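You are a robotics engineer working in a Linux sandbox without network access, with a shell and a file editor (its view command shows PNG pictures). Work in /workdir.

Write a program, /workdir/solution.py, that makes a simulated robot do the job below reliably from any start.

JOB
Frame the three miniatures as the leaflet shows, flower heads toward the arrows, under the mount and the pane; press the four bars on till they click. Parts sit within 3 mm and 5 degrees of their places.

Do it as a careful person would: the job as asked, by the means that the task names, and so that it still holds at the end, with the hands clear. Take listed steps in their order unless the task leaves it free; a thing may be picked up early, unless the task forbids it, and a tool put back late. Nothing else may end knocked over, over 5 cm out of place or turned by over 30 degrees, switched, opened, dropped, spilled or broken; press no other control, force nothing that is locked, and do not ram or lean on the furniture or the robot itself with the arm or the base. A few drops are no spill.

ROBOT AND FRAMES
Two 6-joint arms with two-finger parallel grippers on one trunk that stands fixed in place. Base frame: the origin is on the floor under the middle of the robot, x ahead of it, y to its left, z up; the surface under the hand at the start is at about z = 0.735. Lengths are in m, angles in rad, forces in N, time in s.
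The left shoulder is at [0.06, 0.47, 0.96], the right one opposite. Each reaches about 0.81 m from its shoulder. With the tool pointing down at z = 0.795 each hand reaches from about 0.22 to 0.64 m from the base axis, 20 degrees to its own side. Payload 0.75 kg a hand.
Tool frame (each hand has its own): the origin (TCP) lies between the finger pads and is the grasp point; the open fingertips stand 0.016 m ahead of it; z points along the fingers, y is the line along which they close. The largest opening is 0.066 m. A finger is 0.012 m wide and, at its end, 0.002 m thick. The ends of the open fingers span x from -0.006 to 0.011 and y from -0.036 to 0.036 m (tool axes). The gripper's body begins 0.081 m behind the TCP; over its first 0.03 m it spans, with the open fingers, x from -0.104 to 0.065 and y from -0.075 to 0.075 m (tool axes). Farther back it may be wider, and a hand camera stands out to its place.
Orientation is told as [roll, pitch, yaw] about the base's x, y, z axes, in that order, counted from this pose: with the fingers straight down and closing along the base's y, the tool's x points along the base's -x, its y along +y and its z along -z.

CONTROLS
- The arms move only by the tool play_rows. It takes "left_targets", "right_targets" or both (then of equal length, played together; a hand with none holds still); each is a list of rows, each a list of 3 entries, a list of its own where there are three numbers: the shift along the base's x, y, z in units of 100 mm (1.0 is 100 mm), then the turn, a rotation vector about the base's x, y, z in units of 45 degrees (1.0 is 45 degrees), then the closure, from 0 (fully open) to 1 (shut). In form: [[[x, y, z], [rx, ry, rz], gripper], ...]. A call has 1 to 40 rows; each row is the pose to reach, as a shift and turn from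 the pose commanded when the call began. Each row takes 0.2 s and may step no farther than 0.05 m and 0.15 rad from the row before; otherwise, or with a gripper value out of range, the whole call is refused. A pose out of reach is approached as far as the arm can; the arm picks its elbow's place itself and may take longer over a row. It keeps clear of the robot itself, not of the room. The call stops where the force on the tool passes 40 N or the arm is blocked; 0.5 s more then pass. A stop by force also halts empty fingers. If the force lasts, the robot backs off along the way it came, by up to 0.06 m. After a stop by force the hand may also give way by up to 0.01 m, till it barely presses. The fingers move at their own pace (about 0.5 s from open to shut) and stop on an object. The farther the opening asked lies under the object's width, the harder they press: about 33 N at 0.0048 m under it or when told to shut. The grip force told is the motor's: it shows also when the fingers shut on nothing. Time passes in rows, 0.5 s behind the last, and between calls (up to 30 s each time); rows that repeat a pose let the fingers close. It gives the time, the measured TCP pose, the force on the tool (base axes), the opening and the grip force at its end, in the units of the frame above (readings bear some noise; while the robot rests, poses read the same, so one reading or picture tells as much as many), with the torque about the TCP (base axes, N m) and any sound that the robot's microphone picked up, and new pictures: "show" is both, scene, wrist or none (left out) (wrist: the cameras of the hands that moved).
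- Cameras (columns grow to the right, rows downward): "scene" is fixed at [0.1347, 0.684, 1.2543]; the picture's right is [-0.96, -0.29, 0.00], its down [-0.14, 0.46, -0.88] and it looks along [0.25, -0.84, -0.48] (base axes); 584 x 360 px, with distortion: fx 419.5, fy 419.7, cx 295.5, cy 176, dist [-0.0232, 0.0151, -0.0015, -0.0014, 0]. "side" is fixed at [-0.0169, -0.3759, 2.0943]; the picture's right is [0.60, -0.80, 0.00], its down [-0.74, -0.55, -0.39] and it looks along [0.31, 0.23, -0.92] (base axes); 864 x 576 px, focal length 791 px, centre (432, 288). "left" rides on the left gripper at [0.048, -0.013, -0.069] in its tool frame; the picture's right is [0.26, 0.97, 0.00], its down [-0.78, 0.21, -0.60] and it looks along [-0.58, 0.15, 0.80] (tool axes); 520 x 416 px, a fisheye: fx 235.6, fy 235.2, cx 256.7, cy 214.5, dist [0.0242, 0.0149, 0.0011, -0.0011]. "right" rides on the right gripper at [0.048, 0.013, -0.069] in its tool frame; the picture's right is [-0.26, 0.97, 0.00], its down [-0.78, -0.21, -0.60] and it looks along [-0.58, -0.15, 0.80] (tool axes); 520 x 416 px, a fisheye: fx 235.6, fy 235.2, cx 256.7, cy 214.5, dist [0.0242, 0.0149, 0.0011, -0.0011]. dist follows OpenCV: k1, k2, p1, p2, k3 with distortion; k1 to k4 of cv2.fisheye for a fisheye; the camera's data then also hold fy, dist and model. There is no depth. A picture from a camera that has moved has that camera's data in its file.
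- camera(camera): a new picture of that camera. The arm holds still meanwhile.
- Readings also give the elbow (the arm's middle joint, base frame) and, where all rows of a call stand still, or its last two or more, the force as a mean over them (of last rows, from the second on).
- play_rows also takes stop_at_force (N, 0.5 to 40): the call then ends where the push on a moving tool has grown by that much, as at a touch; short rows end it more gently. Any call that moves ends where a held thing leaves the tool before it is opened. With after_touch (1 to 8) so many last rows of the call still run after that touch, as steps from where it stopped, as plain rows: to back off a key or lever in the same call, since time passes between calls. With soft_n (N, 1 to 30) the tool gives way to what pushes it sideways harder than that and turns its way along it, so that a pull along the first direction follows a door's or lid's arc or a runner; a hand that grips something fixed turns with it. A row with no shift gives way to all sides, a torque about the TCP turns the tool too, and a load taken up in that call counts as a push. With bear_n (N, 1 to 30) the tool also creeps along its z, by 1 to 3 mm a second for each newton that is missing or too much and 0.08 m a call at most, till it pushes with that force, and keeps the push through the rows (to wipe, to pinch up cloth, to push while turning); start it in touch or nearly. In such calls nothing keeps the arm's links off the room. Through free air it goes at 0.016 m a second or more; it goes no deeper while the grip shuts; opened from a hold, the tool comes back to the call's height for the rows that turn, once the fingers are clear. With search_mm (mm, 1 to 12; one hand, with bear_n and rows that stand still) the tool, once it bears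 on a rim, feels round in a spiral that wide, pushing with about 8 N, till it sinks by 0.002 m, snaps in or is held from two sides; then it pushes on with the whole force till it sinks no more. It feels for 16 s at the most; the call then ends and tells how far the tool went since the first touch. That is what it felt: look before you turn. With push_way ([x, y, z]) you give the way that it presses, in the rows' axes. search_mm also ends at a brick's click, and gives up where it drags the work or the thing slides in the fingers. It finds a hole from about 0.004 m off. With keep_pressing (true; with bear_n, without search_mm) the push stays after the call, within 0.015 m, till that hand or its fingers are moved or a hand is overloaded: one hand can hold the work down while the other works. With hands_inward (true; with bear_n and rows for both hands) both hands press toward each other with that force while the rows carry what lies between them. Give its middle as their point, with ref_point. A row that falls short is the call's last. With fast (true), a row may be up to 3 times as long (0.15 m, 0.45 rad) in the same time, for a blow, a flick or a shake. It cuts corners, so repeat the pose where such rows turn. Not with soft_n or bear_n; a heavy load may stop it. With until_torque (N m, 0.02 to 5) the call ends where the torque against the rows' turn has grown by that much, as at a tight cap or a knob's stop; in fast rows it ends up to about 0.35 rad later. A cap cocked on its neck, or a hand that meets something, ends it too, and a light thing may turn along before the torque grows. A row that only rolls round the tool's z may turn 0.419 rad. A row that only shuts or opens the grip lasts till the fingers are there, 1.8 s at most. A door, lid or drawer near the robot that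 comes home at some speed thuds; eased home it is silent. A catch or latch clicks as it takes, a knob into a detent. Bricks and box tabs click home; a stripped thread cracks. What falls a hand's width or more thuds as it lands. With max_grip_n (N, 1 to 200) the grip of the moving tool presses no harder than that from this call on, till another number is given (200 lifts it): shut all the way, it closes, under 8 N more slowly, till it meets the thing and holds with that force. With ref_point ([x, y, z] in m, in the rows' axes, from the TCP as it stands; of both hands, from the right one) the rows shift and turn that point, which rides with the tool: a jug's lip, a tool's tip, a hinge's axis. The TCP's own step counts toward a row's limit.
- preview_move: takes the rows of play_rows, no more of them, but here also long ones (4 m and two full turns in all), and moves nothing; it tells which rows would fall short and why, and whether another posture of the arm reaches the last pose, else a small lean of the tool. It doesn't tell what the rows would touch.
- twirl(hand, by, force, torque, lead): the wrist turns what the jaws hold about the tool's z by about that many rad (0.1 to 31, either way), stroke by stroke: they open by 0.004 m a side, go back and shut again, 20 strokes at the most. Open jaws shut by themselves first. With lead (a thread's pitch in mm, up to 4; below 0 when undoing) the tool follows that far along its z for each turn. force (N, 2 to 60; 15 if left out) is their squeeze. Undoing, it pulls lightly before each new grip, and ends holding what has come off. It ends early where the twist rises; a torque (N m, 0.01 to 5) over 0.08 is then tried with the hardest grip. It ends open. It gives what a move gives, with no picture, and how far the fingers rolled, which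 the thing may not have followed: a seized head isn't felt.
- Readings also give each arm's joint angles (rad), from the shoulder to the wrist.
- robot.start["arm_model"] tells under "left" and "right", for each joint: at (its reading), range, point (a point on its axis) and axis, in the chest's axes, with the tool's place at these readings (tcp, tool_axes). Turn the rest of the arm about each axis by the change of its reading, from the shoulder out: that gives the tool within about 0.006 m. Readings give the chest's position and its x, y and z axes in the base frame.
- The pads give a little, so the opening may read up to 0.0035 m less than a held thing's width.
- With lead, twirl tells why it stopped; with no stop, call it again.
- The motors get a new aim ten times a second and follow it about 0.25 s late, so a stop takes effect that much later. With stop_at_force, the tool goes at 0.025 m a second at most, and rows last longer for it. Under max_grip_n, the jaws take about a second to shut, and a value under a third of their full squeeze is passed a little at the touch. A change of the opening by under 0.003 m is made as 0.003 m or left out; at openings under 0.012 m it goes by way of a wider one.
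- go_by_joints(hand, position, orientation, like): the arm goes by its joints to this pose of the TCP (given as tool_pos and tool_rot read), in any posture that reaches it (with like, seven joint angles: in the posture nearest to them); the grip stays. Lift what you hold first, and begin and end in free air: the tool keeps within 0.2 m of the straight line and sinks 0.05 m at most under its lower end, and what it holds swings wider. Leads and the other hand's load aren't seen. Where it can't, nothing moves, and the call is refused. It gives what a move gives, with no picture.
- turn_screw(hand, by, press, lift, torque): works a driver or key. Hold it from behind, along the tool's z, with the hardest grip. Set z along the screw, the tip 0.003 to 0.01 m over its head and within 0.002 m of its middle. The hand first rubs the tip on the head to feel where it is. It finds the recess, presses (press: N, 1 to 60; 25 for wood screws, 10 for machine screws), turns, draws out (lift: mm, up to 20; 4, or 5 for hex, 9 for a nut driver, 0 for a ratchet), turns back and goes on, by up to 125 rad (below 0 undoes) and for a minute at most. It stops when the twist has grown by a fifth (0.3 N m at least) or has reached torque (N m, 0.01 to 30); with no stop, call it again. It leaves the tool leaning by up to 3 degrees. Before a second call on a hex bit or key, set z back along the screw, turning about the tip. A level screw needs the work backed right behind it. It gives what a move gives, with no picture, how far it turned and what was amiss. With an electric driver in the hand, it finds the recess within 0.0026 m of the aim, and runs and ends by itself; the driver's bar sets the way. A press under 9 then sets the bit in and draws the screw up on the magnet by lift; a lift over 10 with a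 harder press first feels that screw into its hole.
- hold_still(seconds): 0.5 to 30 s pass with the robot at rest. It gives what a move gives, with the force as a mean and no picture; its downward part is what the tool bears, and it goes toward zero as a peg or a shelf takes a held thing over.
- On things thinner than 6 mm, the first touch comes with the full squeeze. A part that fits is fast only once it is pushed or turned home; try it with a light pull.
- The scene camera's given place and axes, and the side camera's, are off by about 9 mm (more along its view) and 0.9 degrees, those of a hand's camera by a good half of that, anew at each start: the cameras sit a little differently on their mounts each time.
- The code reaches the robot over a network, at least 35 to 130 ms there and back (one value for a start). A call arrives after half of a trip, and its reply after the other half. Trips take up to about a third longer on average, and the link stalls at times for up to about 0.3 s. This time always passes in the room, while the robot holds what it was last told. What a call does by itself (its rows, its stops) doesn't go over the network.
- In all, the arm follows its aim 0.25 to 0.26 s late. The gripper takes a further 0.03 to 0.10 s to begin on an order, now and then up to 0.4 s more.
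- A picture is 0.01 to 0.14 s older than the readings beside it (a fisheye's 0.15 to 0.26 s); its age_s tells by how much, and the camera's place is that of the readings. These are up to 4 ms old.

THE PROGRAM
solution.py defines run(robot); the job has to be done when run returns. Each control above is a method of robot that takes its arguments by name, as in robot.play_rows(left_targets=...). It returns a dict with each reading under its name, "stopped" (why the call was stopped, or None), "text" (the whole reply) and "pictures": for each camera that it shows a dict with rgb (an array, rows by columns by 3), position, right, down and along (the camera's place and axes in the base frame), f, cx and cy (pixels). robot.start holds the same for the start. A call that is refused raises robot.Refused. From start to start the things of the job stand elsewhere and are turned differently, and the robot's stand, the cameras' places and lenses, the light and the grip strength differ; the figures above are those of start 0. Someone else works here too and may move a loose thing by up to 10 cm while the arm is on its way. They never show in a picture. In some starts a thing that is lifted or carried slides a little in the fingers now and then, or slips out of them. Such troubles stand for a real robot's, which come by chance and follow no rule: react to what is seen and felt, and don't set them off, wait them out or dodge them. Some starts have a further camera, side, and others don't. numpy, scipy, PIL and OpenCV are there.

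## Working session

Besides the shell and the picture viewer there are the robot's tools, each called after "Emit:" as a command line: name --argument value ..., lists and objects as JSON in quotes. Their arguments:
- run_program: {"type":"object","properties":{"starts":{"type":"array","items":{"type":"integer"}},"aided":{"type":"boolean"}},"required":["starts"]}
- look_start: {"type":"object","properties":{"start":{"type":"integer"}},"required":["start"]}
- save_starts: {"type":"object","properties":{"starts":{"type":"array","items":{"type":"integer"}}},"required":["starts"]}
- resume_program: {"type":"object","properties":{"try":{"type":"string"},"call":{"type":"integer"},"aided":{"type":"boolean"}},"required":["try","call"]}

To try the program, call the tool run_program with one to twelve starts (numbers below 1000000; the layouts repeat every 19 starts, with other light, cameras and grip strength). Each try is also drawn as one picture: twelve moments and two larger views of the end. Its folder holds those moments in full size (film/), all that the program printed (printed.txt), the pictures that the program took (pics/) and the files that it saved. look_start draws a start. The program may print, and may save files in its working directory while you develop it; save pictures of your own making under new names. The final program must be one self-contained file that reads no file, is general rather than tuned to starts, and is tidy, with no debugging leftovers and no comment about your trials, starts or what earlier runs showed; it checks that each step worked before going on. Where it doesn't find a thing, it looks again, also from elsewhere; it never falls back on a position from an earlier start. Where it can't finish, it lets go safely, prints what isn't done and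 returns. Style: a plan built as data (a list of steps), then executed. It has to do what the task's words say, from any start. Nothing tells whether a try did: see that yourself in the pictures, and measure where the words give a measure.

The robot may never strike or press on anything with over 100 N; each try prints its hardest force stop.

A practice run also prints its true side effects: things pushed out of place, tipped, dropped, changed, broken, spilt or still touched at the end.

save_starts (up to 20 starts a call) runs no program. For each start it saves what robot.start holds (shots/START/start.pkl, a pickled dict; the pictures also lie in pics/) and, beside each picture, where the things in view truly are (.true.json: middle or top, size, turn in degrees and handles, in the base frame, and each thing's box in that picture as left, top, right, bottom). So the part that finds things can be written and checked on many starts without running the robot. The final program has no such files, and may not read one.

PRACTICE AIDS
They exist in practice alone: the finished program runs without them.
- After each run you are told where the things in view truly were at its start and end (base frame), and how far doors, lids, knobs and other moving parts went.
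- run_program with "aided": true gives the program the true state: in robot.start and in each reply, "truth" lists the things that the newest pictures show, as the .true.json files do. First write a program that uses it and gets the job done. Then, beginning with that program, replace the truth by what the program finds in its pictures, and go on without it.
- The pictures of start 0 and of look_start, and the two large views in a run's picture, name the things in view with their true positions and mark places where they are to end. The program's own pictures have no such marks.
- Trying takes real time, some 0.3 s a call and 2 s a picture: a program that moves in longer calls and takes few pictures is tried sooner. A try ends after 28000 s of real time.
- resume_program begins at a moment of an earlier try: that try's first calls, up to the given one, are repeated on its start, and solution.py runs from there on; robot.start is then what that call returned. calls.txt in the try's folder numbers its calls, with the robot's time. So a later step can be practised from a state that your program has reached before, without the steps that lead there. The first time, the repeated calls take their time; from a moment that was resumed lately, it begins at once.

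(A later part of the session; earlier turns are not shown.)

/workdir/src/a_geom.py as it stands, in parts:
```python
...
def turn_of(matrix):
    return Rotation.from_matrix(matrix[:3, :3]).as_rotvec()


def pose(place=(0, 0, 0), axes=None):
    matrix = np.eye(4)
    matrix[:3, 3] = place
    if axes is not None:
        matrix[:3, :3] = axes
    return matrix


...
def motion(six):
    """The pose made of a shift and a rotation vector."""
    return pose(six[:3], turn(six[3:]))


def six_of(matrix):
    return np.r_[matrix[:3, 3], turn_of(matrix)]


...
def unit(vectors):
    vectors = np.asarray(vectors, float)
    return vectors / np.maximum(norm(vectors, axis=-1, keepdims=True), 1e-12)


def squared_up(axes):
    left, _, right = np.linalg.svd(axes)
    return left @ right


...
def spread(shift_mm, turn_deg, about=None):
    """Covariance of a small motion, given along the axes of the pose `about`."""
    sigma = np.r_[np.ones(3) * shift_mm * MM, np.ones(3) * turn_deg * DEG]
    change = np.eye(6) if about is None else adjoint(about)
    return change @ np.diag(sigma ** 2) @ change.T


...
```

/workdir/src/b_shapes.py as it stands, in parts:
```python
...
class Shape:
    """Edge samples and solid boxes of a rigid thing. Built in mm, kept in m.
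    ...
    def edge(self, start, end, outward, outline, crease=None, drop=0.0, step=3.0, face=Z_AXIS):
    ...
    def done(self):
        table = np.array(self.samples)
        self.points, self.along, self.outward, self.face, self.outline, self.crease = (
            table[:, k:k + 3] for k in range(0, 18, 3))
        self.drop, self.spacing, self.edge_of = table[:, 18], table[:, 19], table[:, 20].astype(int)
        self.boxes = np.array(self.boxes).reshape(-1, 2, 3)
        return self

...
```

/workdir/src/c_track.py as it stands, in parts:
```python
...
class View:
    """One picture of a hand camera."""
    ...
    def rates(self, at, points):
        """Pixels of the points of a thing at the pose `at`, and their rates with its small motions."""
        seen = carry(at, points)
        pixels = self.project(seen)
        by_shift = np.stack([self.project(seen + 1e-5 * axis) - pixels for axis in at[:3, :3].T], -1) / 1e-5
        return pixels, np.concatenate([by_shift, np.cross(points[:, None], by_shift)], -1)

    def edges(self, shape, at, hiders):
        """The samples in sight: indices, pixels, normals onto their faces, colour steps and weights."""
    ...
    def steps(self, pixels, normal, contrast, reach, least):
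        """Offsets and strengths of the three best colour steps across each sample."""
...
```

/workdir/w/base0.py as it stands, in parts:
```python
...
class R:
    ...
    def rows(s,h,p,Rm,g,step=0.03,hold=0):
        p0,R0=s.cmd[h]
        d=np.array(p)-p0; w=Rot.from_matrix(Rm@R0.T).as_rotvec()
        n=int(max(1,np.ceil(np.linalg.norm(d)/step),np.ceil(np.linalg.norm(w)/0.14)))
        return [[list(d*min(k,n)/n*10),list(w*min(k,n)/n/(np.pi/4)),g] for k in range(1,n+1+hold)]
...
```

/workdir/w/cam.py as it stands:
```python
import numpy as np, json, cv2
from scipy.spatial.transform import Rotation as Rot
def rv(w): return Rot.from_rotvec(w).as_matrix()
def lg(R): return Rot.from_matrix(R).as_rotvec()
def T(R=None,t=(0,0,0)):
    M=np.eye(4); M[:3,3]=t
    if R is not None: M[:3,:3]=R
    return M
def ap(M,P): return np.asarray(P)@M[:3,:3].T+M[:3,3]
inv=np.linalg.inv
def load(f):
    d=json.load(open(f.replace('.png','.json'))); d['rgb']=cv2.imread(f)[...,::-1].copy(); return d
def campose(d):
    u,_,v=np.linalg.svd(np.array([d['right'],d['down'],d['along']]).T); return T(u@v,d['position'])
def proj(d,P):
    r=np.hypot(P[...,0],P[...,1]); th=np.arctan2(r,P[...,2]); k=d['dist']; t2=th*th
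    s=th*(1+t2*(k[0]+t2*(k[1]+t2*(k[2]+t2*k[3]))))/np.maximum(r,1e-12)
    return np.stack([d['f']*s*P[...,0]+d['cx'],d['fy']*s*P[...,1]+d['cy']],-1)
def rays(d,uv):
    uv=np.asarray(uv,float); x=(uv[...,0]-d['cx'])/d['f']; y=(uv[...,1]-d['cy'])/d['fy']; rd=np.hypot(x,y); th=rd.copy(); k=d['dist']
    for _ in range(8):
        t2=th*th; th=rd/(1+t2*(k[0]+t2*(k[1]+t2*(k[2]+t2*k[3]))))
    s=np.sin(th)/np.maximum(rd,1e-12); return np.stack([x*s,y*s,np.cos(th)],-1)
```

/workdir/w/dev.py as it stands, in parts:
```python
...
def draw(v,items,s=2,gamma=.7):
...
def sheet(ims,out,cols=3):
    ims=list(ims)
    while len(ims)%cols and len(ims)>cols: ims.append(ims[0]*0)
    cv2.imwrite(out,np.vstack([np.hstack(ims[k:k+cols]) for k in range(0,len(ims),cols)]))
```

View /workdir/start0/pics/000_scene.png

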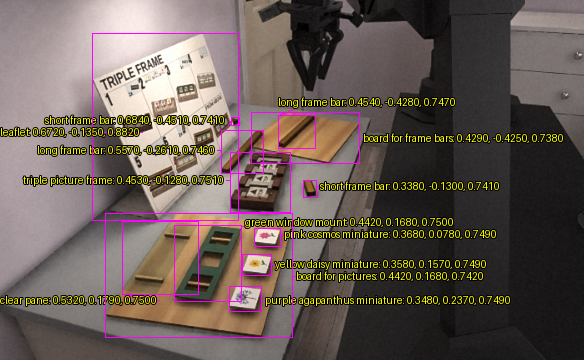

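View /workdir/start0/pics/000_side.png

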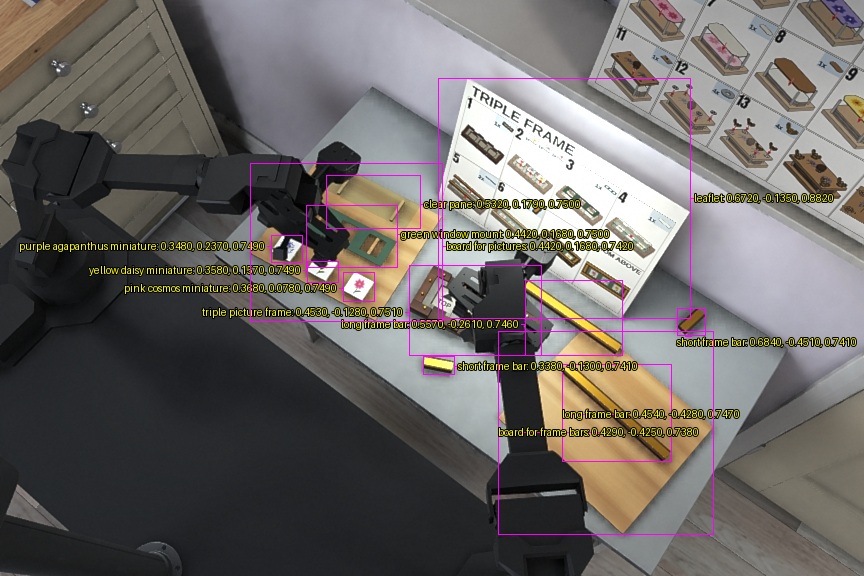

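```bash
cd /workdir; cat w/f1.py w/t1.py solution.py; head -c 3000 w/truth.txt; ls runs/002_start5/pics runs/004_start1/pics | head -80
```

```text
exec(open('/workdir/w/dev.py').read())
from scipy.optimize import least_squares
from cam import load
v=View(load('runs/002_start5/pics/012_right.png'))
X0=pose([.048,.013,-.069],squared_up(np.array([[-.256,.967,0],[-.78,-.21,-.60],[-.577,-.153,.802]]).T))
pts=[('A',-1,66,169.4,192.6),('B',-1,66,178.1,209.1),('A',1,66,315.4,157.1),('B',1,66,317.6,177.1),('A',-1,43,192.4,186.6),('B',-1,43,199.1,203.6),('A',1,43,287.6,162.6),('B',1,43,291.1,180.9),('A',1,0,238.1,174.4),
('E1',1,66,458.2,190.6),('E1',1,43,417.6,200.9),('E1',1,20,367.3,211.7),('E1',1,0,313.3,223.6),('E1',-1,66,57.6,269.5),('E1',-1,43,76.5,266.8),('E1',-1,20,98.1,263.6),('E1',-1,0,126.3,258.1),
('E2',-1,66,155.4,357.6),('E2',-1,43,180.9,357.6),('E2',-1,20,210,364),('E2',1,66,384.6,352.2),('E2',1,43,348.4,357.6)]
def a(X,Y,px=0,py=0): return ((X-962*px+.5)/1.85-.5,(Y-548*py+.5)/1.85-.5+120)
# hole corners, cylinder outline, carriage
pts+=[('H',-1,66)+a(296,203),('H',1,66)+a(617,135),('H',-1,43)+a(1299,194,1),('H',1,43)+a(1527,157,1),('H',-1,20)+a(389,730,0,1)]
pts+=[('G',-1,66)+a(254,471),('G',1,66)+a(734,437),('G',-1,43)+a(1268,477,1),('G',1,43)+a(1619,455,1),('G',-1,20)+a(363,1029,0,1)]
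pts+=[('K',-1,66)+a(45,390),('K',1,66)+a(845,324),('K',-1,43)+a(1021,390,1),('K',1,43)+a(1872,298,1),('K',1,20)+a(801,888,0,1),('K',-1,20)+a(102,944,0,1),('K',1,0)+a(1629,926,1,1)][1:]
pts+=[('N',-1,66)+a(160,277),('N',1,66)+a(721,175),('N',-1,43)+a(1173,271,1),('N',1,43)+a(1586,193,1),('N',-1,20)+a(262,811,0,1),('N',1,20)+a(517,765,0,1)]
par=dict(xa=5,xb=-5,t0=.3,x1=20,y1=15,x2=-25,hx=0,hz=0,gx=-20,gz=-40,kx=22,ky=20,kz=-45,nx=20,nz=-25)
def res(x):
    p=dict(zip(par,x[6:])); X=inv(pose(X0[:3,3]+x[:3]*MM,turn(x[3:6]*DEG)@X0[:3,:3])); o=[x[:3]/4,x[3:6]/.4,[(p['xa']+p['xb'])/.3]]
    for k,s,w,u,vv in pts:
        f=lambda P: carry(X,np.array([P[0],s*(w/2+P[1]),P[2]])*MM)
        A=(p['xa'],p['t0'],16);B=(p['xb'],0,16)
        Q=dict(A=A,B=B,H=(p['hx'],0,p['hz']),G=(p['gx'],0,p['gz']),K=(p['kx'],p['ky'],p['kz']),N=(p['nx'],0,p['nz']))
        if k in Q: o.append((v.project(f(Q[k]))-(u,vv))/(.5 if k in'AB' else 1.5))
        else:
            P,R=(A,(p['x1'],p['y1'],-25)) if k=='E1' else (B,(p['x2'],0,-35))
            o.append([unit(np.cross(f(P),f(R)))@v.rays([u,vv])*235/.6])
    return np.concatenate(o)
r=least_squares(res,np.r_[np.zeros(6),list(par.values())],loss='soft_l1')
print(r.x[:6],dict(zip(par,np.round(r.x[6:],2).tolist())),r.fun)
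exec(open('/workdir/w/dev.py').read())
FR=frame_shape(**FRAME_DIMS); print(len(FR.points))
L=pickle.load(open('runs/004_start1/log.pkl','rb')); tr={t['name']:t for t in L[0][2]['truth']}
t=tr['triple picture frame']; F=flat(*t['centre'][:2],0.735,t['yaw']*DEG); ims=[]
for tag,cmd,r in L:
    if tag in('left','right'):
        d=r['pictures'][tag]; v=View(d); C=campose(d); X=inv(C)@F
        t0=time.time(); f=v.fit(FR,X,spread(8,2.5,inv(X)))
        e=six_of(F@inv(f.pose)@inv(C)); 
        print(tag,f.found,round(f.share,2),round(f.error,2),((F@inv(f.pose))[:3,3]-C[:3,3])*1e3,e[3:]/DEG,round(time.time()-t0,2))
        ims.append(draw(v,[(FR,f.pose)],1.25))
sheet(ims[1:15:3]+ims[31:45:4],'w/a.png')
import numpy as np, pickle, time, os
from scipy.spatial.transform import Rotation as Rot
DOWN=np.diag([-1.,1.,-1.])
def rmat(rpy): return Rot.from_euler('xyz',rpy).as_matrix()@DOWN
class R:
    def __init__(s,robot):
        s.r=robot; s.last=robot.start; s.log=[]
        s.cmd={h:[np.array(s.last[h+'_tool_pos']),rmat(s.last[h+'_tool_rot'])] for h in('left','right')}
        s.g={'left':0.,'right':0.}
        s.keep('start',robot.start)
    def keep(s,tag,r):
        s.log.append((tag,{h:(s.cmd[h][0].copy(),s.cmd[h][1].copy()) for h in s.cmd},r))
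    def rows(s,h,p,Rm,g,step=0.03,hold=0):
        p0,R0=s.cmd[h]
        d=np.array(p)-p0; w=Rot.from_matrix(Rm@R0.T).as_rotvec()
        n=int(max(1,np.ceil(np.linalg.norm(d)/step),np.ceil(np.linalg.norm(w)/0.14)))
        return [[list(d*min(k,n)/n*10),list(w*min(k,n)/n/(np.pi/4)),g] for k in range(1,n+1+hold)]
    def move(s,h,p,Rm=None,g=None,step=0.03,hold=0,tag='',quiet=False,**kw):
        if Rm is None: Rm=s.cmd[h][1]
        if g is None: g=s.g[h]
        r=s.r.play_rows(**{h+'_targets':s.rows(h,p,Rm,g,step,hold)},**kw)
        s.cmd[h]=[np.array(p,float),Rm]; s.g[h]=g; s.last=r
        s.keep(tag,r)
        if not quiet: s.show(h,tag)
        return r
    def show(s,h,tag=''):
        r=s.last;p,Rm=s.cmd[h]
        print(tag,h,'t',r['t'],'cmd',np.round(p,4),'err mm',np.round((r[h+'_tool_pos']-p)*1e3,1),'rot err',np.round(np.degrees(Rot.from_matrix(rmat(r[h+'_tool_rot'])@Rm.T).as_rotvec()),2),'F',r[h+'_contact_force'],'w',r[h+'_grip_width'],r[h+'_finger_force'],r['stopped'] or '')
    def pic(s,c,tag=''):
        r=s.r.camera(camera=c); s.keep(tag,r); return r
    def save(s): pickle.dump(s.log,open('log.pkl','wb'))
def ori(yaw,tilt=0):
    return Rot.from_euler('z',yaw,degrees=True).as_matrix()@Rot.from_euler('y',tilt,degrees=True).as_matrix()@DOWN
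import numpy as np
from scipy.spatial.transform import Rotation as Rot
DOWN=np.diag([-1.,1.,-1.])
def rmat(rpy): return Rot.from_euler('xyz',rpy).as_matrix()@DOWN
def rv(w): return Rot.from_rotvec(w).as_matrix()
def lg(R): return Rot.from_matrix(R).as_rotvec()
J6=[0,1,3,4,5,6]
class Kin:
    def __init__(s,start,h):
        m=start['arm_model'][h]; c=np.array([0,0,0.96])
        s.q0=np.array(m['at'])[J6]; s.P=np.array(m['point'])[J6]+c; s.A=np.array(m['axis'])[J6]; s.A/=np.linalg.norm(s.A,axis=1)[:,None]
        s.tcp=np.array(m['tcp'])+c; u,_,v=np.linalg.svd(np.array(m['tool_axes']).T); s.R=u@v
        s.lim=np.array(m['range'])[J6]
    def fk(s,q,jac=False):
        R=np.eye(3);t=np.zeros(3);P=[];A=[]
        for p,a,d in zip(s.P,s.A,q-s.q0):
            P.append(R@p+t);A.append(R@a)
            r=rv(a*d); t=R@(p-r@p)+t; R=R@r
        x=R@s.tcp+t
        if jac:
            A=np.array(A);return x,R@s.R,np.vstack([np.cross(A,x-np.array(P)).T,A.T])
        return x,R@s.R
    def ik(s,x,R,q):
        q=np.array(q,float)
        for _ in range(30):
            p,Q,J=s.fk(q,True); e=np.r_[x-p,lg(R@Q.T)]
            if np.abs(e).max()<1e-7: break
            d=np.linalg.solve(J.T@J+1e-7*np.eye(6),J.T@e); q+=d*min(1,0.4/np.abs(d).max())
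        return q
def run(robot):
    a=R(robot); rng=np.random.default_rng(1)
    tr={t['name']:np.array(t['centre']) for t in robot.start['truth']}
    F=tr['triple picture frame']; B=tr['board for pictures']; G=tr['board for frame bars']
    try:
        for h,sg,others in (('left',1,B),('right',-1,G)):
            k=Kin(robot.start,h); o='right' if h=='left' else 'left'
            a.move(o,[0.3,-sg*0.4,1.0],ori(0),quiet=True)
            a.move(h,[0.33,sg*0.2,0.95],ori(0),quiet=True,hold=2,show='wrist',tag=h)
            yaws=np.r_[np.linspace(-100,100,14),np.linspace(100,-100,14)]
            for n,yaw in enumerate(yaws):
                c=F if n<14 else others
                for tries in range(50):
                    p=np.array([c[0]+rng.uniform(-.1,0.0),c[1]+rng.uniform(-.06,.06)+(sg*.05 if n<14 else 0),rng.uniform(.815,.9)])
                    Rm=ori(yaw,rng.uniform(-25,25))
                    w=p-0.2*Rm[:,2]
                    if np.hypot(w[0]-.06,w[1]-sg*.47)<.585 and p[0]>0.3: break
                a.move(h,p,Rm,g=[0,0,0.35,0.68][n%4],quiet=True,hold=3,show='wrist',tag=h)
            a.move(h,[0.33,sg*0.2,0.95],ori(0),g=0,quiet=True,hold=2,show='wrist',tag=h)
    finally: a.save()
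--- 0
triple picture frame         [0.453, -0.128, 0.751] [0.225, 0.095, 0.031] -82.0 0 [0.735, 0.766] 
pink cosmos miniature        [0.368, 0.078, 0.749] [0.042, 0.042, 0.006] -83.0 0 [0.746, 0.752] 
purple agapanthus miniature  [0.348, 0.237, 0.749] [0.042, 0.042, 0.006] -83.0 0 [0.746, 0.752] 
yellow daisy miniature       [0.358, 0.157, 0.749] [0.042, 0.042, 0.006] -83.0 0 [0.746, 0.752] 
green window mount           [0.442, 0.168, 0.75] [0.19, 0.06, 0.002] -83.0 0 [0.749, 0.751] 
clear pane                   [0.532, 0.179, 0.75] [0.19, 0.06, 0.002] -83.0 0 [0.749, 0.751] 
long frame bar               [0.557, -0.261, 0.746] [0.225, 0.021, 0.013] -92.0 2 [0.735, 0.757] 
long frame bar               [0.454, -0.428, 0.747] [0.225, 0.021, 0.013] -97.0 0 [0.741, 0.754] 
short frame bar              [0.684, -0.451, 0.741] [0.021, 0.052, 0.013] -102.0 0 [0.735, 0.748] 
short frame bar              [0.338, -0.13, 0.741] [0.021, 0.052, 0.013] 25.0 0 [0.735, 0.748] 
board for frame bars         [0.429, -0.425, 0.738] [0.28, 0.25, 0.006] -97.0 0 [0.735, 0.741] 
leaflet                      [0.672, -0.135, 0.882] [0.42, 0.121, 0.295] -90.0 0 [0.735, 1.03] 
board for pictures           [0.442, 0.168, 0.742] [0.28, 0.25, 0.014] -83.0 0 [0.735, 0.749] 
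--- 1
triple picture frame         [0.404, -0.03, 0.751] [0.225, 0.095, 0.031] -85.0 0 [0.735, 0.766] 
pink cosmos miniature        [0.327, 0.173, 0.749] [0.042, 0.042, 0.006] -83.0 0 [0.746, 0.752] 
purple agapanthus miniature  [0.308, 0.331, 0.749] [0.042, 0.042, 0.006] -83.0 0 [0.746, 0.752] 
yellow daisy miniature       [0.318, 0.252, 0.749] [0.042, 0.042, 0.006] -83.0 0 [0.746, 0.752] 
green window mount           [0.402, 0.262, 0.75] [0.19, 0.06, 0.002] -83.0 0 [0.749, 0.751] 
clear pane                   [0.491, 0.272, 0.75] [0.19, 0.06, 0.002] -83.0 0 [0.749, 0.751] 
long frame bar               [0.496, -0.154, 0.746] [0.225, 0.021, 0.013] 89.0 2 [0.735, 0.757] 
long frame bar               [0.4, -0.317, 0.747] [0.225, 0.021, 0.013] -96.0 0 [0.741, 0.754] 
short frame bar              [0.293, -0.298, 0.747] [0.021, 0.052, 0.013] 72.0 0 [0.741, 0.754] 
short frame bar              [0.277, -0.182, 0.747] [0.021, 0.052, 0.013] -142.0 0 [0.741, 0.754] 
board for frame bars         [0.375, -0.314, 0.738] [0.28, 0.25, 0.006] -96.0 0 [0.735, 0.741] 
board for pictures           [0.402, 0.262, 0.742] [0.28, 0.25, 0.014] -83.0 0 [0.735, 0.749] 
leaflet                      [0.622, -0.035, 0.882] [0.42, 0.121, 0.295] -90.0 0 [0.735, 1.03] 
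--- 2
triple picture frame         [0.416, -0.122, 0.751] [0.225, 0.095, 0.031] -86.0 0 [0.735, 0.766] 
pink cosmos miniature        [0.306, 0.08, 0.749] [0.042, 0.042, 0.006] -89.0 0 [0.746, 0.752] 
purple agapanthus miniature  [0.302, 0.24, 0.749] [0.042, 0.042, 0.006] -89.0 0 [0.746, 0.752] 
yellow daisy miniature       [0.304, 0.16, 0.749] [0.042, 0.042, 0.006] -89.0 0 [0.746, 0.752] 
green window mount           [0.389, 0.162, 0.75] [0.19, 0.06, 0.002] -89.0 0 [0.749, 0.7runs/002_start5/pics:
000_left.json
000_left.png
000_right.json
000_right.png
000_scene.json
000_scene.png
000_side.json
000_side.png
001_left.json
001_left.png
002_left.json
002_left.png
003_left.json
003_left.png
005_left.json
005_left.png
006_left.json
006_left.png
007_left.json
007_left.png
009_right.json
009_right.png
010_right.json
010_right.png
011_right.json
011_right.png
011_scene.json
011_scene.png
012_right.json
012_right.png
012_scene.json
012_scene.png
013_right.json
013_right.png
014_right.json
014_right.png
015_right.json
015_right.png
088_right.json
088_right.png
088_scene.json
088_scene.png
089_right.json
089_right.png
089_scene.json
089_scene.png
091_right.json
091_right.png
092_right.json
092_right.png

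runs/004_start1/pics:
000_left.json
000_left.png
000_right.json
000_right.png
000_scene.json
000_scene.png
000_side.json
000_side.png
002_left.json
002_left.png
003_left.json
003_left.png
005_left.json
005_left.png
006_left.json
006_left.png
007_left.json
007_left.png
009_left.json
009_left.png
010_left.json
010_left.png
011_left.json
011_left.png
013_left.json
013_left.png
014_left.json
```

```bash
cd /workdir; cat w/mont.py w/zoom.py w/cam.py; python3 w/mont.py w/a.png 2 1.8 runs/002_start5/pics/01{2,3,4,5}_right.png
```

```text
import sys
from PIL import Image, ImageDraw
def mont(files,out,cols=3,scale=1.0,crop=None):
    ims=[Image.open(f).convert('RGB') for f in files]
    if crop: ims=[i.crop(crop) for i in ims]
    ims=[i.resize((int(i.width*scale),int(i.height*scale)),Image.LANCZOS) for i in ims]
    w=max(i.width for i in ims);h=max(i.height for i in ims)
    m=Image.new('RGB',(w*min(cols,len(ims)),h*((len(ims)+cols-1)//cols)))
    for k,i in enumerate(ims):
        ImageDraw.Draw(i).text((2,2),files[k].split('/')[-1],fill=(0,255,0)); m.paste(i,((k%cols)*w,(k//cols)*h))
    m.save(out)
if __name__=='__main__':
    a=sys.argv[1:]; crop=None
    if a[3].startswith('crop='): crop=tuple(map(int,a[3][5:].split(','))); a.pop(3)
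    mont(a[3:],a[0],int(a[1]),float(a[2]),crop)
import sys,cv2,numpy as np
def zoom(f,out,box,s,gamma=0.75,grid=20):
    im=cv2.imread(f) if isinstance(f,str) else f
    l,t,r,b=box; im=cv2.resize(im[t:b,l:r],None,fx=s,fy=s,interpolation=cv2.INTER_CUBIC)
    im=(255*(im/255.)**gamma).astype(np.uint8)
    if grid:
      for x in range((l//grid+1)*grid,r,grid):
        X=int((x-l+.5)*s); cv2.line(im,(X,0),(X,8),(0,255,0)); cv2.putText(im,str(x),(X-12,20),0,0.4,(0,255,0))
        for y in range((t//grid+1)*grid,b,grid): cv2.circle(im,(X,int((y-t+.5)*s)),1,(0,255,0),-1)
      for y in range((t//grid+1)*grid,b,grid):
        Y=int((y-t+.5)*s); cv2.line(im,(0,Y),(8,Y),(0,255,0)); cv2.putText(im,str(y),(10,Y+4),0,0.4,(0,255,0))
    if out: cv2.imwrite(out,im)
    return im
if __name__=='__main__':
    a=sys.argv; zoom(a[1],a[2],tuple(map(int,a[3].split(','))),float(a[4]),float(a[5]) if len(a)>5 else .75)
import numpy as np, json, cv2
from scipy.spatial.transform import Rotation as Rot
def rv(w): return Rot.from_rotvec(w).as_matrix()
def lg(R): return Rot.from_matrix(R).as_rotvec()
def T(R=None,t=(0,0,0)):
    M=np.eye(4); M[:3,3]=t
    if R is not None: M[:3,:3]=R
    return M
def ap(M,P): return np.asarray(P)@M[:3,:3].T+M[:3,3]
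inv=np.linalg.inv
def load(f):
    d=json.load(open(f.replace('.png','.json'))); d['rgb']=cv2.imread(f)[...,::-1].copy(); return d
def campose(d):
    u,_,v=np.linalg.svd(np.array([d['right'],d['down'],d['along']]).T); return T(u@v,d['position'])
def proj(d,P):
    r=np.hypot(P[...,0],P[...,1]); th=np.arctan2(r,P[...,2]); k=d['dist']; t2=th*th
    s=th*(1+t2*(k[0]+t2*(k[1]+t2*(k[2]+t2*k[3]))))/np.maximum(r,1e-12)
    return np.stack([d['f']*s*P[...,0]+d['cx'],d['fy']*s*P[...,1]+d['cy']],-1)
def rays(d,uv):
    uv=np.asarray(uv,float); x=(uv[...,0]-d['cx'])/d['f']; y=(uv[...,1]-d['cy'])/d['fy']; rd=np.hypot(x,y); th=rd.copy(); k=d['dist']
    for _ in range(8):
        t2=th*th; th=rd/(1+t2*(k[0]+t2*(k[1]+t2*(k[2]+t2*k[3]))))
    s=np.sin(th)/np.maximum(rd,1e-12); return np.stack([x*s,y*s,np.cos(th)],-1)
```

View /workdir/w/a.png

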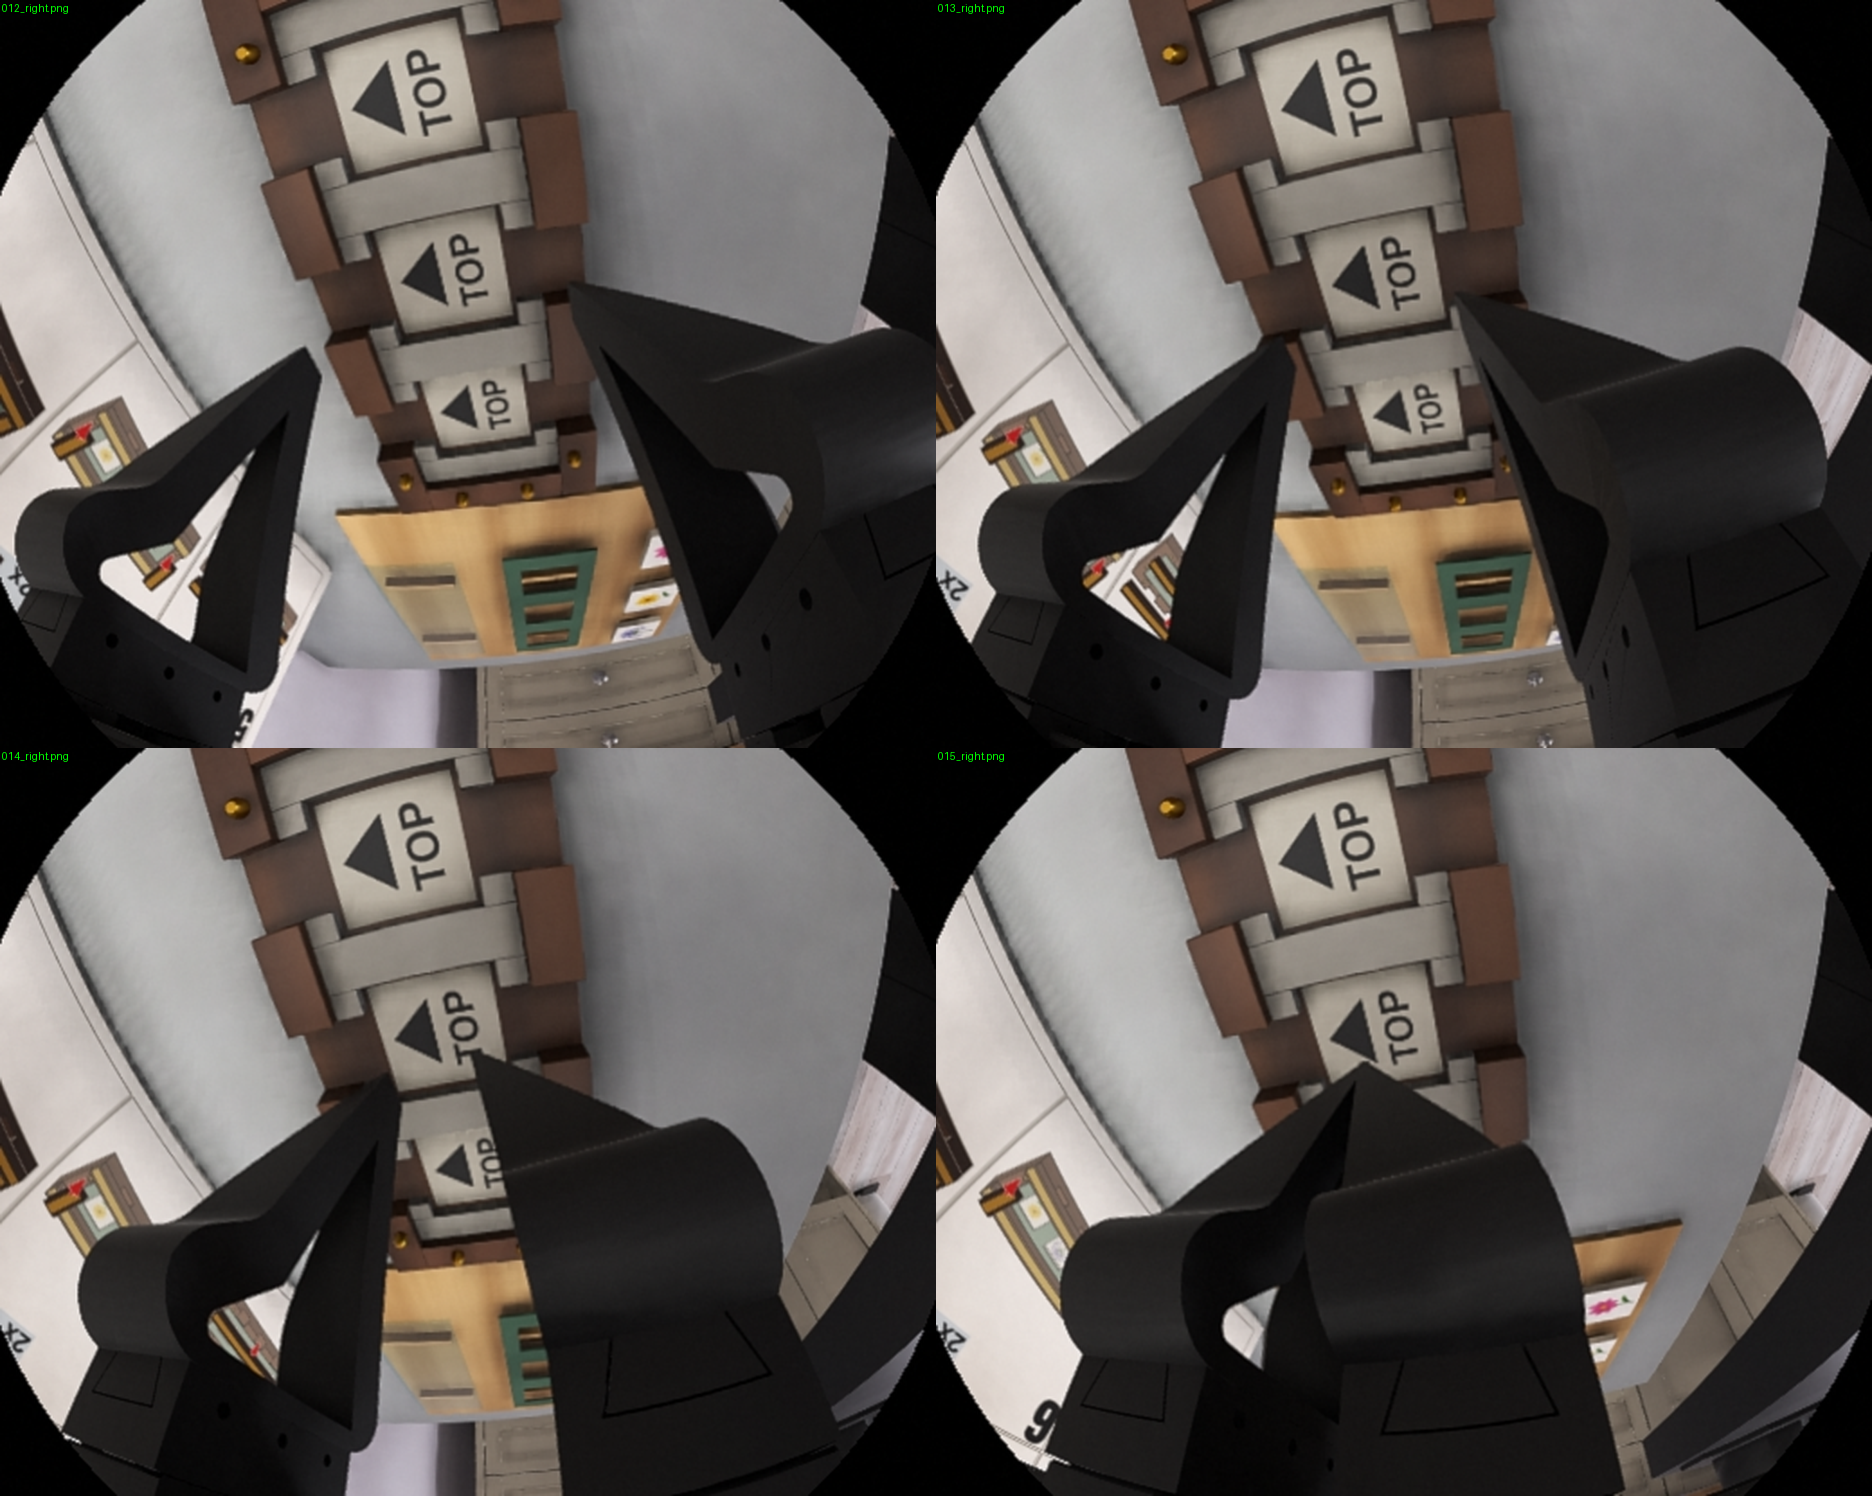

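```bash
cd /workdir; cat > w/f2.py <<'E'
exec(open('/workdir/w/dev.py').read())
out={}
for s in (1,15,8):
    L=pickle.load(open(f'runs/004_start{s}/log.pkl','rb'))
    for tag,cmd,r in L:
        if tag in('left','right'):
            w=round(r[tag+'_grip_width']*1000)
            out.setdefault((s,tag,[66,43,21][np.argmin(np.abs(np.array([66,43,21])-w))]),[]).append((r['pictures'][tag],r[tag+'_grip_width']))
ims=[];D={}
for k,v in out.items():
    print(k,len(v),[x[1] for x in v])
    d=dict(v[0][0]); st=np.array([x[0]['rgb'] for x in v]).astype(np.float32); d['rgb']=st.mean(0); D[k]=(d,np.mean([x[1] for x in v]))
    if k[0]==1: ims.append((255*(d['rgb'][...,::-1]/255)**.5).astype(np.uint8))
pickle.dump(D,open('w/fing.pkl','wb'))
sheet([cv2.resize(i,None,fx=1.25,fy=1.25) for i in ims],'w/a.png')
E
python3 w/f2.py
```

```text
(1, 'left', 66) 16 [0.066, 0.066, 0.066, 0.0658, 0.0658, 0.066, 0.066, 0.066, 0.066, 0.0658, 0.0658, 0.066, 0.066, 0.066, 0.066, 0.0658]
(1, 'left', 43) 7 [0.043, 0.0428, 0.043, 0.043, 0.0428, 0.043, 0.043]
(1, 'left', 21) 7 [0.0209, 0.0207, 0.0209, 0.0209, 0.0207, 0.0209, 0.0209]
(1, 'right', 66) 16 [0.066, 0.066, 0.066, 0.0658, 0.0658, 0.0655, 0.0655, 0.066, 0.066, 0.066, 0.066, 0.066, 0.066, 0.0658, 0.0658, 0.066]
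(1, 'right', 43) 7 [0.043, 0.0428, 0.0426, 0.043, 0.043, 0.043, 0.0428]
(1, 'right', 21) 7 [0.0209, 0.0207, 0.0216, 0.0209, 0.0209, 0.0209, 0.0207]
(15, 'left', 66) 16 [0.066, 0.066, 0.066, 0.0655, 0.0655, 0.066, 0.066, 0.0658, 0.0658, 0.0658, 0.0658, 0.066, 0.066, 0.0658, 0.0658, 0.066]
(15, 'left', 43) 7 [0.043, 0.0424, 0.043, 0.0428, 0.0428, 0.043, 0.0428]
(15, 'left', 21) 7 [0.021, 0.0215, 0.021, 0.0208, 0.0208, 0.021, 0.0208]
(15, 'right', 66) 16 [0.066, 0.066, 0.066, 0.0658, 0.0658, 0.0655, 0.0655, 0.0657, 0.0657, 0.0655, 0.0655, 0.066, 0.066, 0.0658, 0.0658, 0.0655]
(15, 'right', 43) 7 [0.043, 0.0428, 0.0426, 0.0428, 0.0424, 0.043, 0.0428]
(15, 'right', 21) 7 [0.021, 0.0208, 0.0206, 0.0207, 0.0215, 0.021, 0.0208]
(8, 'left', 66) 16 [0.066, 0.066, 0.066, 0.0656, 0.0656, 0.066, 0.066, 0.066, 0.066, 0.0656, 0.0656, 0.066, 0.066, 0.066, 0.066, 0.066]
(8, 'left', 43) 7 [0.0428, 0.0425, 0.0428, 0.0428, 0.0425, 0.0428, 0.0428]
(8, 'left', 21) 7 [0.0211, 0.0214, 0.0211, 0.0211, 0.0214, 0.0211, 0.0207]
(8, 'right', 66) 16 [0.066, 0.066, 0.066, 0.0656, 0.0656, 0.066, 0.066, 0.066, 0.066, 0.066, 0.066, 0.0656, 0.0656, 0.066, 0.066, 0.0656]
(8, 'right', 43) 7 [0.0428, 0.0425, 0.0428, 0.0428, 0.0428, 0.0425, 0.0428]
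(8, 'right', 21) 7 [0.0211, 0.0218, 0.0211, 0.0207, 0.0211, 0.0214, 0.0211]
```

View /workdir/w/a.png

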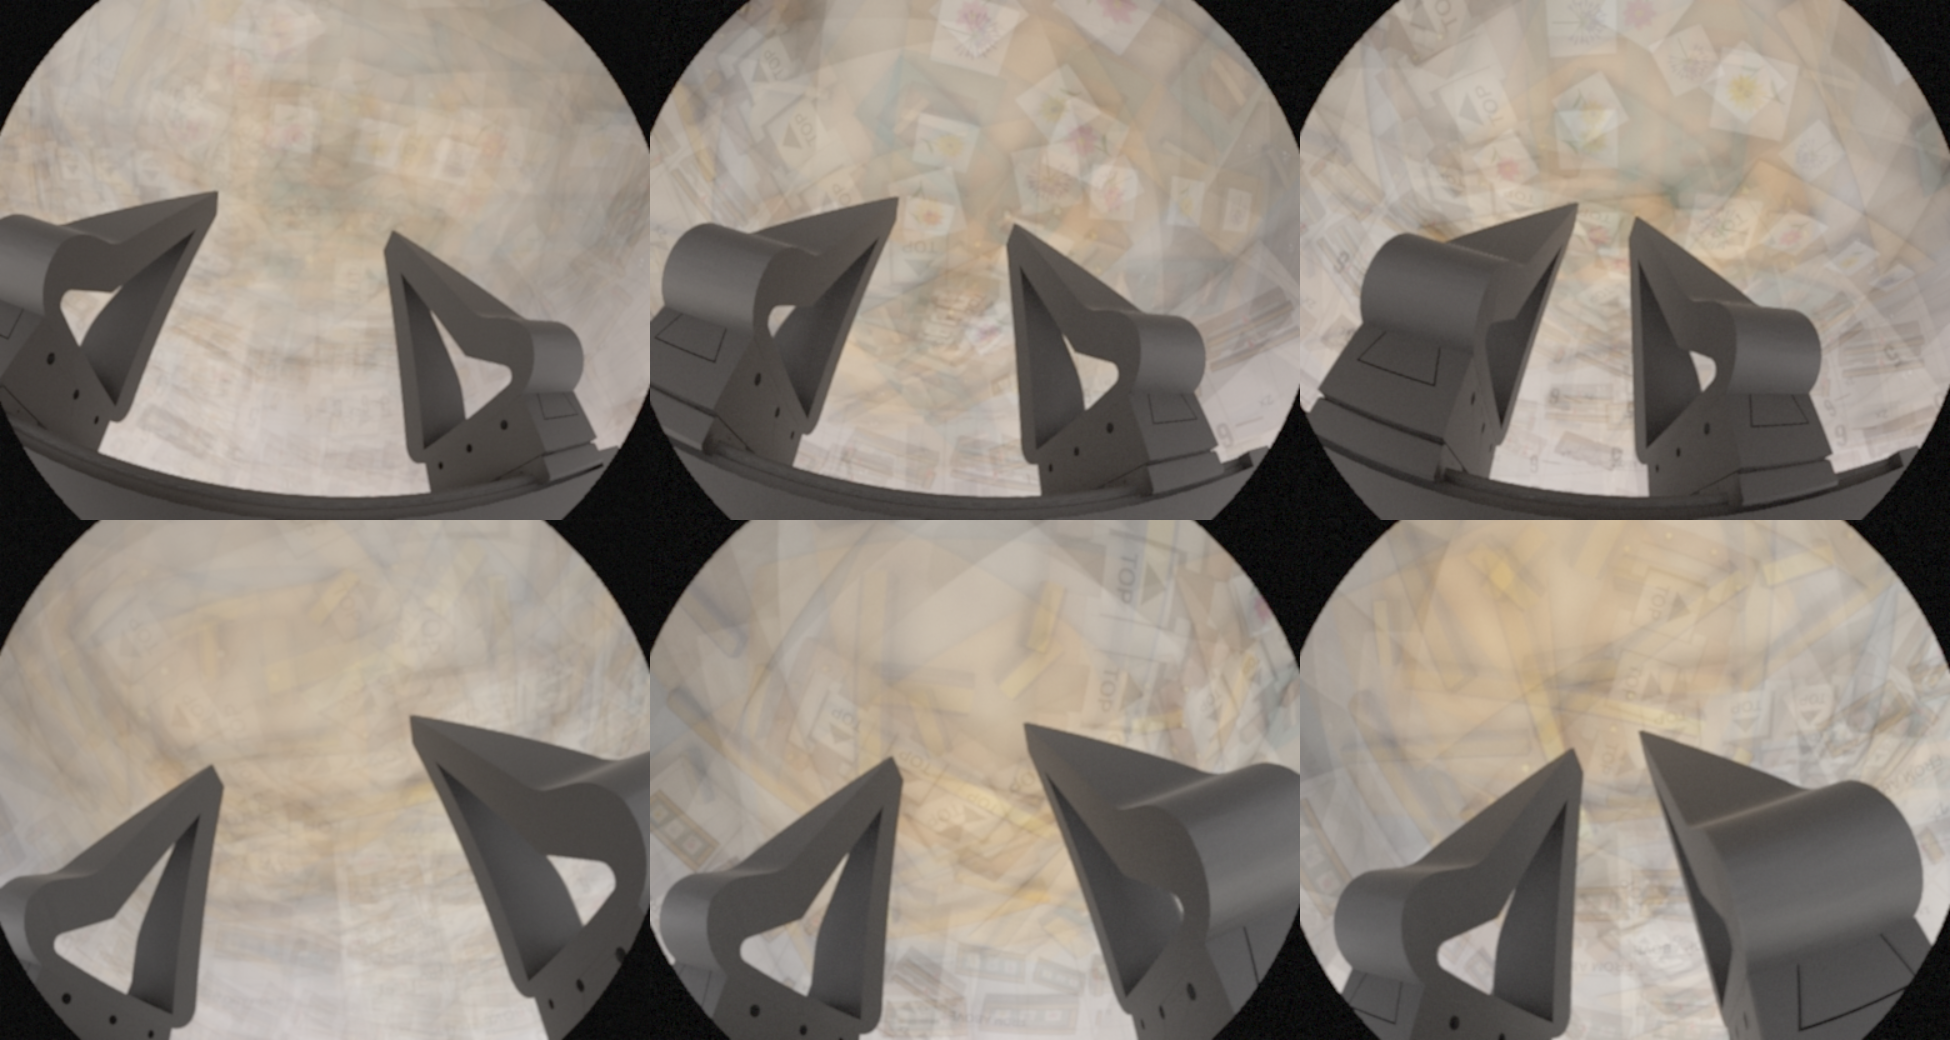

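```bash
cd /workdir; cat > w/ba.py <<'E'
# generic edge bundle adjustment: shapes depend on params, one pose per view group
def measure(v,sh,at,hid,reach,least=3.):
    idx,px,n,c,w=v.edges(sh,at,hid)
    if len(idx)==0: return idx,px,n,w
    o,st=v.steps(px,n,c,reach,least)
    k=(st/(1+(o/(reach*.7))**2)).argmax(1)[:,None]; o=np.take_along_axis(o,k,1)[:,0]; st=np.take_along_axis(st,k,1)[:,0]
    ok=st>0
    return idx[ok],(px+n*o[:,None])[ok],n[ok],(w*np.minimum(1,st/(4*least)))[ok]
def bundle(views,poses,build,par,sig,prior=None,reaches=(6,4,3,2,2),least=3.,free=None,hid=None):
    """views: list of (View, pose index, build args); poses: list of poses (thing in camera); prior(k,pose)->(six residual, information)"""
    names=[k for k in par if free is None or k in free]; p0=dict(par); par=dict(par); P=len(names)
    for reach in reaches:
        cache={}
        def shp(a,k=None):
            if (a,k) not in cache:
                q=dict(par)
                if k: q[k]+=1e-4
                cache[a,k]=build(*a,**q)
            return cache[a,k]
        M=[measure(v,shp(a),poses[k],hid[i] if hid else (),reach,least) for i,(v,k,a) in enumerate(views)]
        D=[np.stack([(shp(a,nm).points[m[0]]-shp(a).points[m[0]])/1e-4 for nm in names],-1) for (v,k,a),m in zip(views,M)]
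        dp=np.zeros(P)
        for it in range(5):
            H=np.zeros((P+6*len(poses),)*2); g=np.zeros(len(H)); allr=[]
            for (v,k,a),(idx,tgt,n,w),d in zip(views,M,D):
                if len(idx)==0: allr.append(np.zeros(0)); continue
                px,rt=v.rates(poses[k],shp(a).points[idx]+d@dp); rows=(n[:,None]@rt)[:,0]
                r=((tgt-px)*n).sum(1); J=np.c_[np.einsum('ni,nip->np',rows[:,:3],d),rows]; ww=w/(1+(r/(reach*.3))**2)**2/.5**2
                ii=np.r_[:P,P+6*k:P+6*k+6]; H[np.ix_(ii,ii)]+=(J.T*ww)@J; g[ii]+=(J.T*ww)@r; allr.append(r)
            s=np.array([sig.get(k,sig['*']) for k in names]); H[:P,:P]+=np.diag(1/s**2); g[:P]-=(np.array([par[k]-p0[k] for k in names])+dp)/s**2
            for k in range(len(poses)):
                e,I=prior(k,poses[k]) if prior else (np.zeros(6),np.eye(6)*1e2)
                ii=slice(P+6*k,P+6*k+6); H[ii,ii]+=I; g[ii]-=I@e
            x=np.linalg.solve(H,g); dp+=x[:P]
            for k in range(len(poses)): poses[k]=poses[k]@motion(x[P+6*k:P+6*k+6])
        for k,d in zip(names,dp): par[k]+=d
        r=np.concatenate(allr); print('reach',reach,'n',len(r),'median',round(float(np.median(np.abs(r))),3),'<.5',round(float((np.abs(r)<.5).mean()),3))
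    sd=np.sqrt(np.diag(inv(H)))[:P]
    print({k:(round(float(par[k]),2),round(float(s),2)) for k,s in zip(names,sd)})
    E={}
    for (v,k,a),m,r in zip(views,M,allr):
        for e,x in zip(shp(a).edge_of[m[0]],r): E.setdefault(int(e),[]).append(x)
    return par,E
E
cat > w/f3.py <<'E'
exec(open('/workdir/w/dev.py').read()); exec(open('/workdir/w/ba.py').read())
D=pickle.load(open('w/fing.pkl','rb'))
def nominal(h):
    s=1 if h=='right' else -1
    al=unit([-.577,-s*.153,.802]); r=unit([-s*.256,.967,0])
    return pose([.048,s*.013,-.069],squared_up(np.array([r,np.cross(al,r),al]).T))
def build(w,xa,ya,xb,yb,x1,y1,x2,y2):
    sh=Shape(); f=unit([.5,0,-.8])
    for s in(-1,1):
        P=lambda x,y,z:np.array([x,s*(w/2+y),z])
        A=P(xa,ya,16);B=P(xb,yb,16);P1=P(x1,y1,-25);P2=P(x2,y2,-35)
        sh.edge(A,A+(P1-A)*.8,unit([.3,s,.4]),DARK,step=34/20,face=f)
        sh.edge(B,P2,unit([-.3,-s,0]),DARK,step=49/28,face=f)
        sh.edge(A,B,unit([0,-s,0]),DARK,step=1.5,face=f)
    sh.box(0,1,0,1,500,501)
    return sh.done()
par=dict(xa=4.7,ya=.3,xb=-4.7,yb=0,x1=14.5,y1=14.6,x2=-11.8,y2=0)
keys=sorted({k[:2] for k in D}); views=[];poses=[];X0=[]
for i,k in enumerate(keys):
    X=inv(nominal(k[1])); X0.append(X); v=View(D[k+(66,)][0])
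    f=v.fit(build(66,**par),X,spread(5,.5,inv(X)),least=8); poses.append(f.pose); print(k,f.found,f.share,f.error,six_of(inv(X)@f.pose)[:3]*1e3)
    for w in(66,43,21): views.append((View(D[k+(w,)][0]),i,(D[k+(w,)][1]*1e3,)))
prior=lambda k,p:(six_of(inv(X0[k])@p),inv(spread(4,.5,inv(X0[k]))))
par,E=bundle(views,poses,build,par,{'*':5,'xa':.3},prior,least=8,reaches=(8,6,4,3,2,2))
for k,p,x in zip(keys,poses,X0): print(k,(inv(p)[:3,3]-inv(x)[:3,3])*1e3,turn_of(inv(p)@x)/DEG)
sheet([draw(v,[(build(*a,**par),poses[k])],1.25) for v,k,a in views[:9]],'w/a.png')
E
python3 w/f3.py
```

```text
(1, 'left') 81 0.9531621689357214 0.22105218155433878 [-2.19 -6.51 13.34]
(1, 'right') 60 0.635194894542903 0.34205244986161315 [ 3.33 -1.92 -0.07]
(8, 'left') 73 0.7528352526669599 0.25831811384965137 [11.68 -3.96 -4.08]
(8, 'right') 80 0.941504816150362 0.32092386186196614 [ 1.44  4.38 13.55]
(15, 'left') 76 0.800493242397206 0.29261315868508714 [ 9.85 -0.98 -0.11]
(15, 'right') 82 0.860759311054147 0.3267645569987914 [ 1.48  2.96 -0.65]
reach 8 n 1815 median 0.098 <.5 0.974
reach 6 n 1908 median 0.095 <.5 0.986
reach 4 n 1944 median 0.092 <.5 0.988
reach 3 n 1944 median 0.09 <.5 0.985
reach 2 n 1944 median 0.088 <.5 0.985
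reach 2 n 1944 median 0.089 <.5 0.984
{'xa': (4.92, 0.29), 'ya': (0.19, 0.05), 'xb': (-5.18, 0.31), 'yb': (-0.06, 0.03), 'x1': (12.38, 0.34), 'y1': (20.86, 0.25), 'x2': (-23.58, 0.38), 'y2': (5.13, 0.04)}
(1, 'left') [  1.93   5.84 -11.32] [-0.33 -0.2   0.3 ]
(1, 'right') [-4.49  1.66  2.92] [-0.67  0.09  0.04]
(8, 'left') [-12.57   3.27   7.13] [-0.37 -0.13  0.2 ]
(8, 'right') [ -1.82  -2.99 -10.94] [ 0.34 -0.35  0.33]
(15, 'left') [-11.22   0.25   2.56] [-0.15  0.33  0.17]
(15, 'right') [-2.28 -2.16  3.48] [ 0.16 -0.1  -0.05]
```

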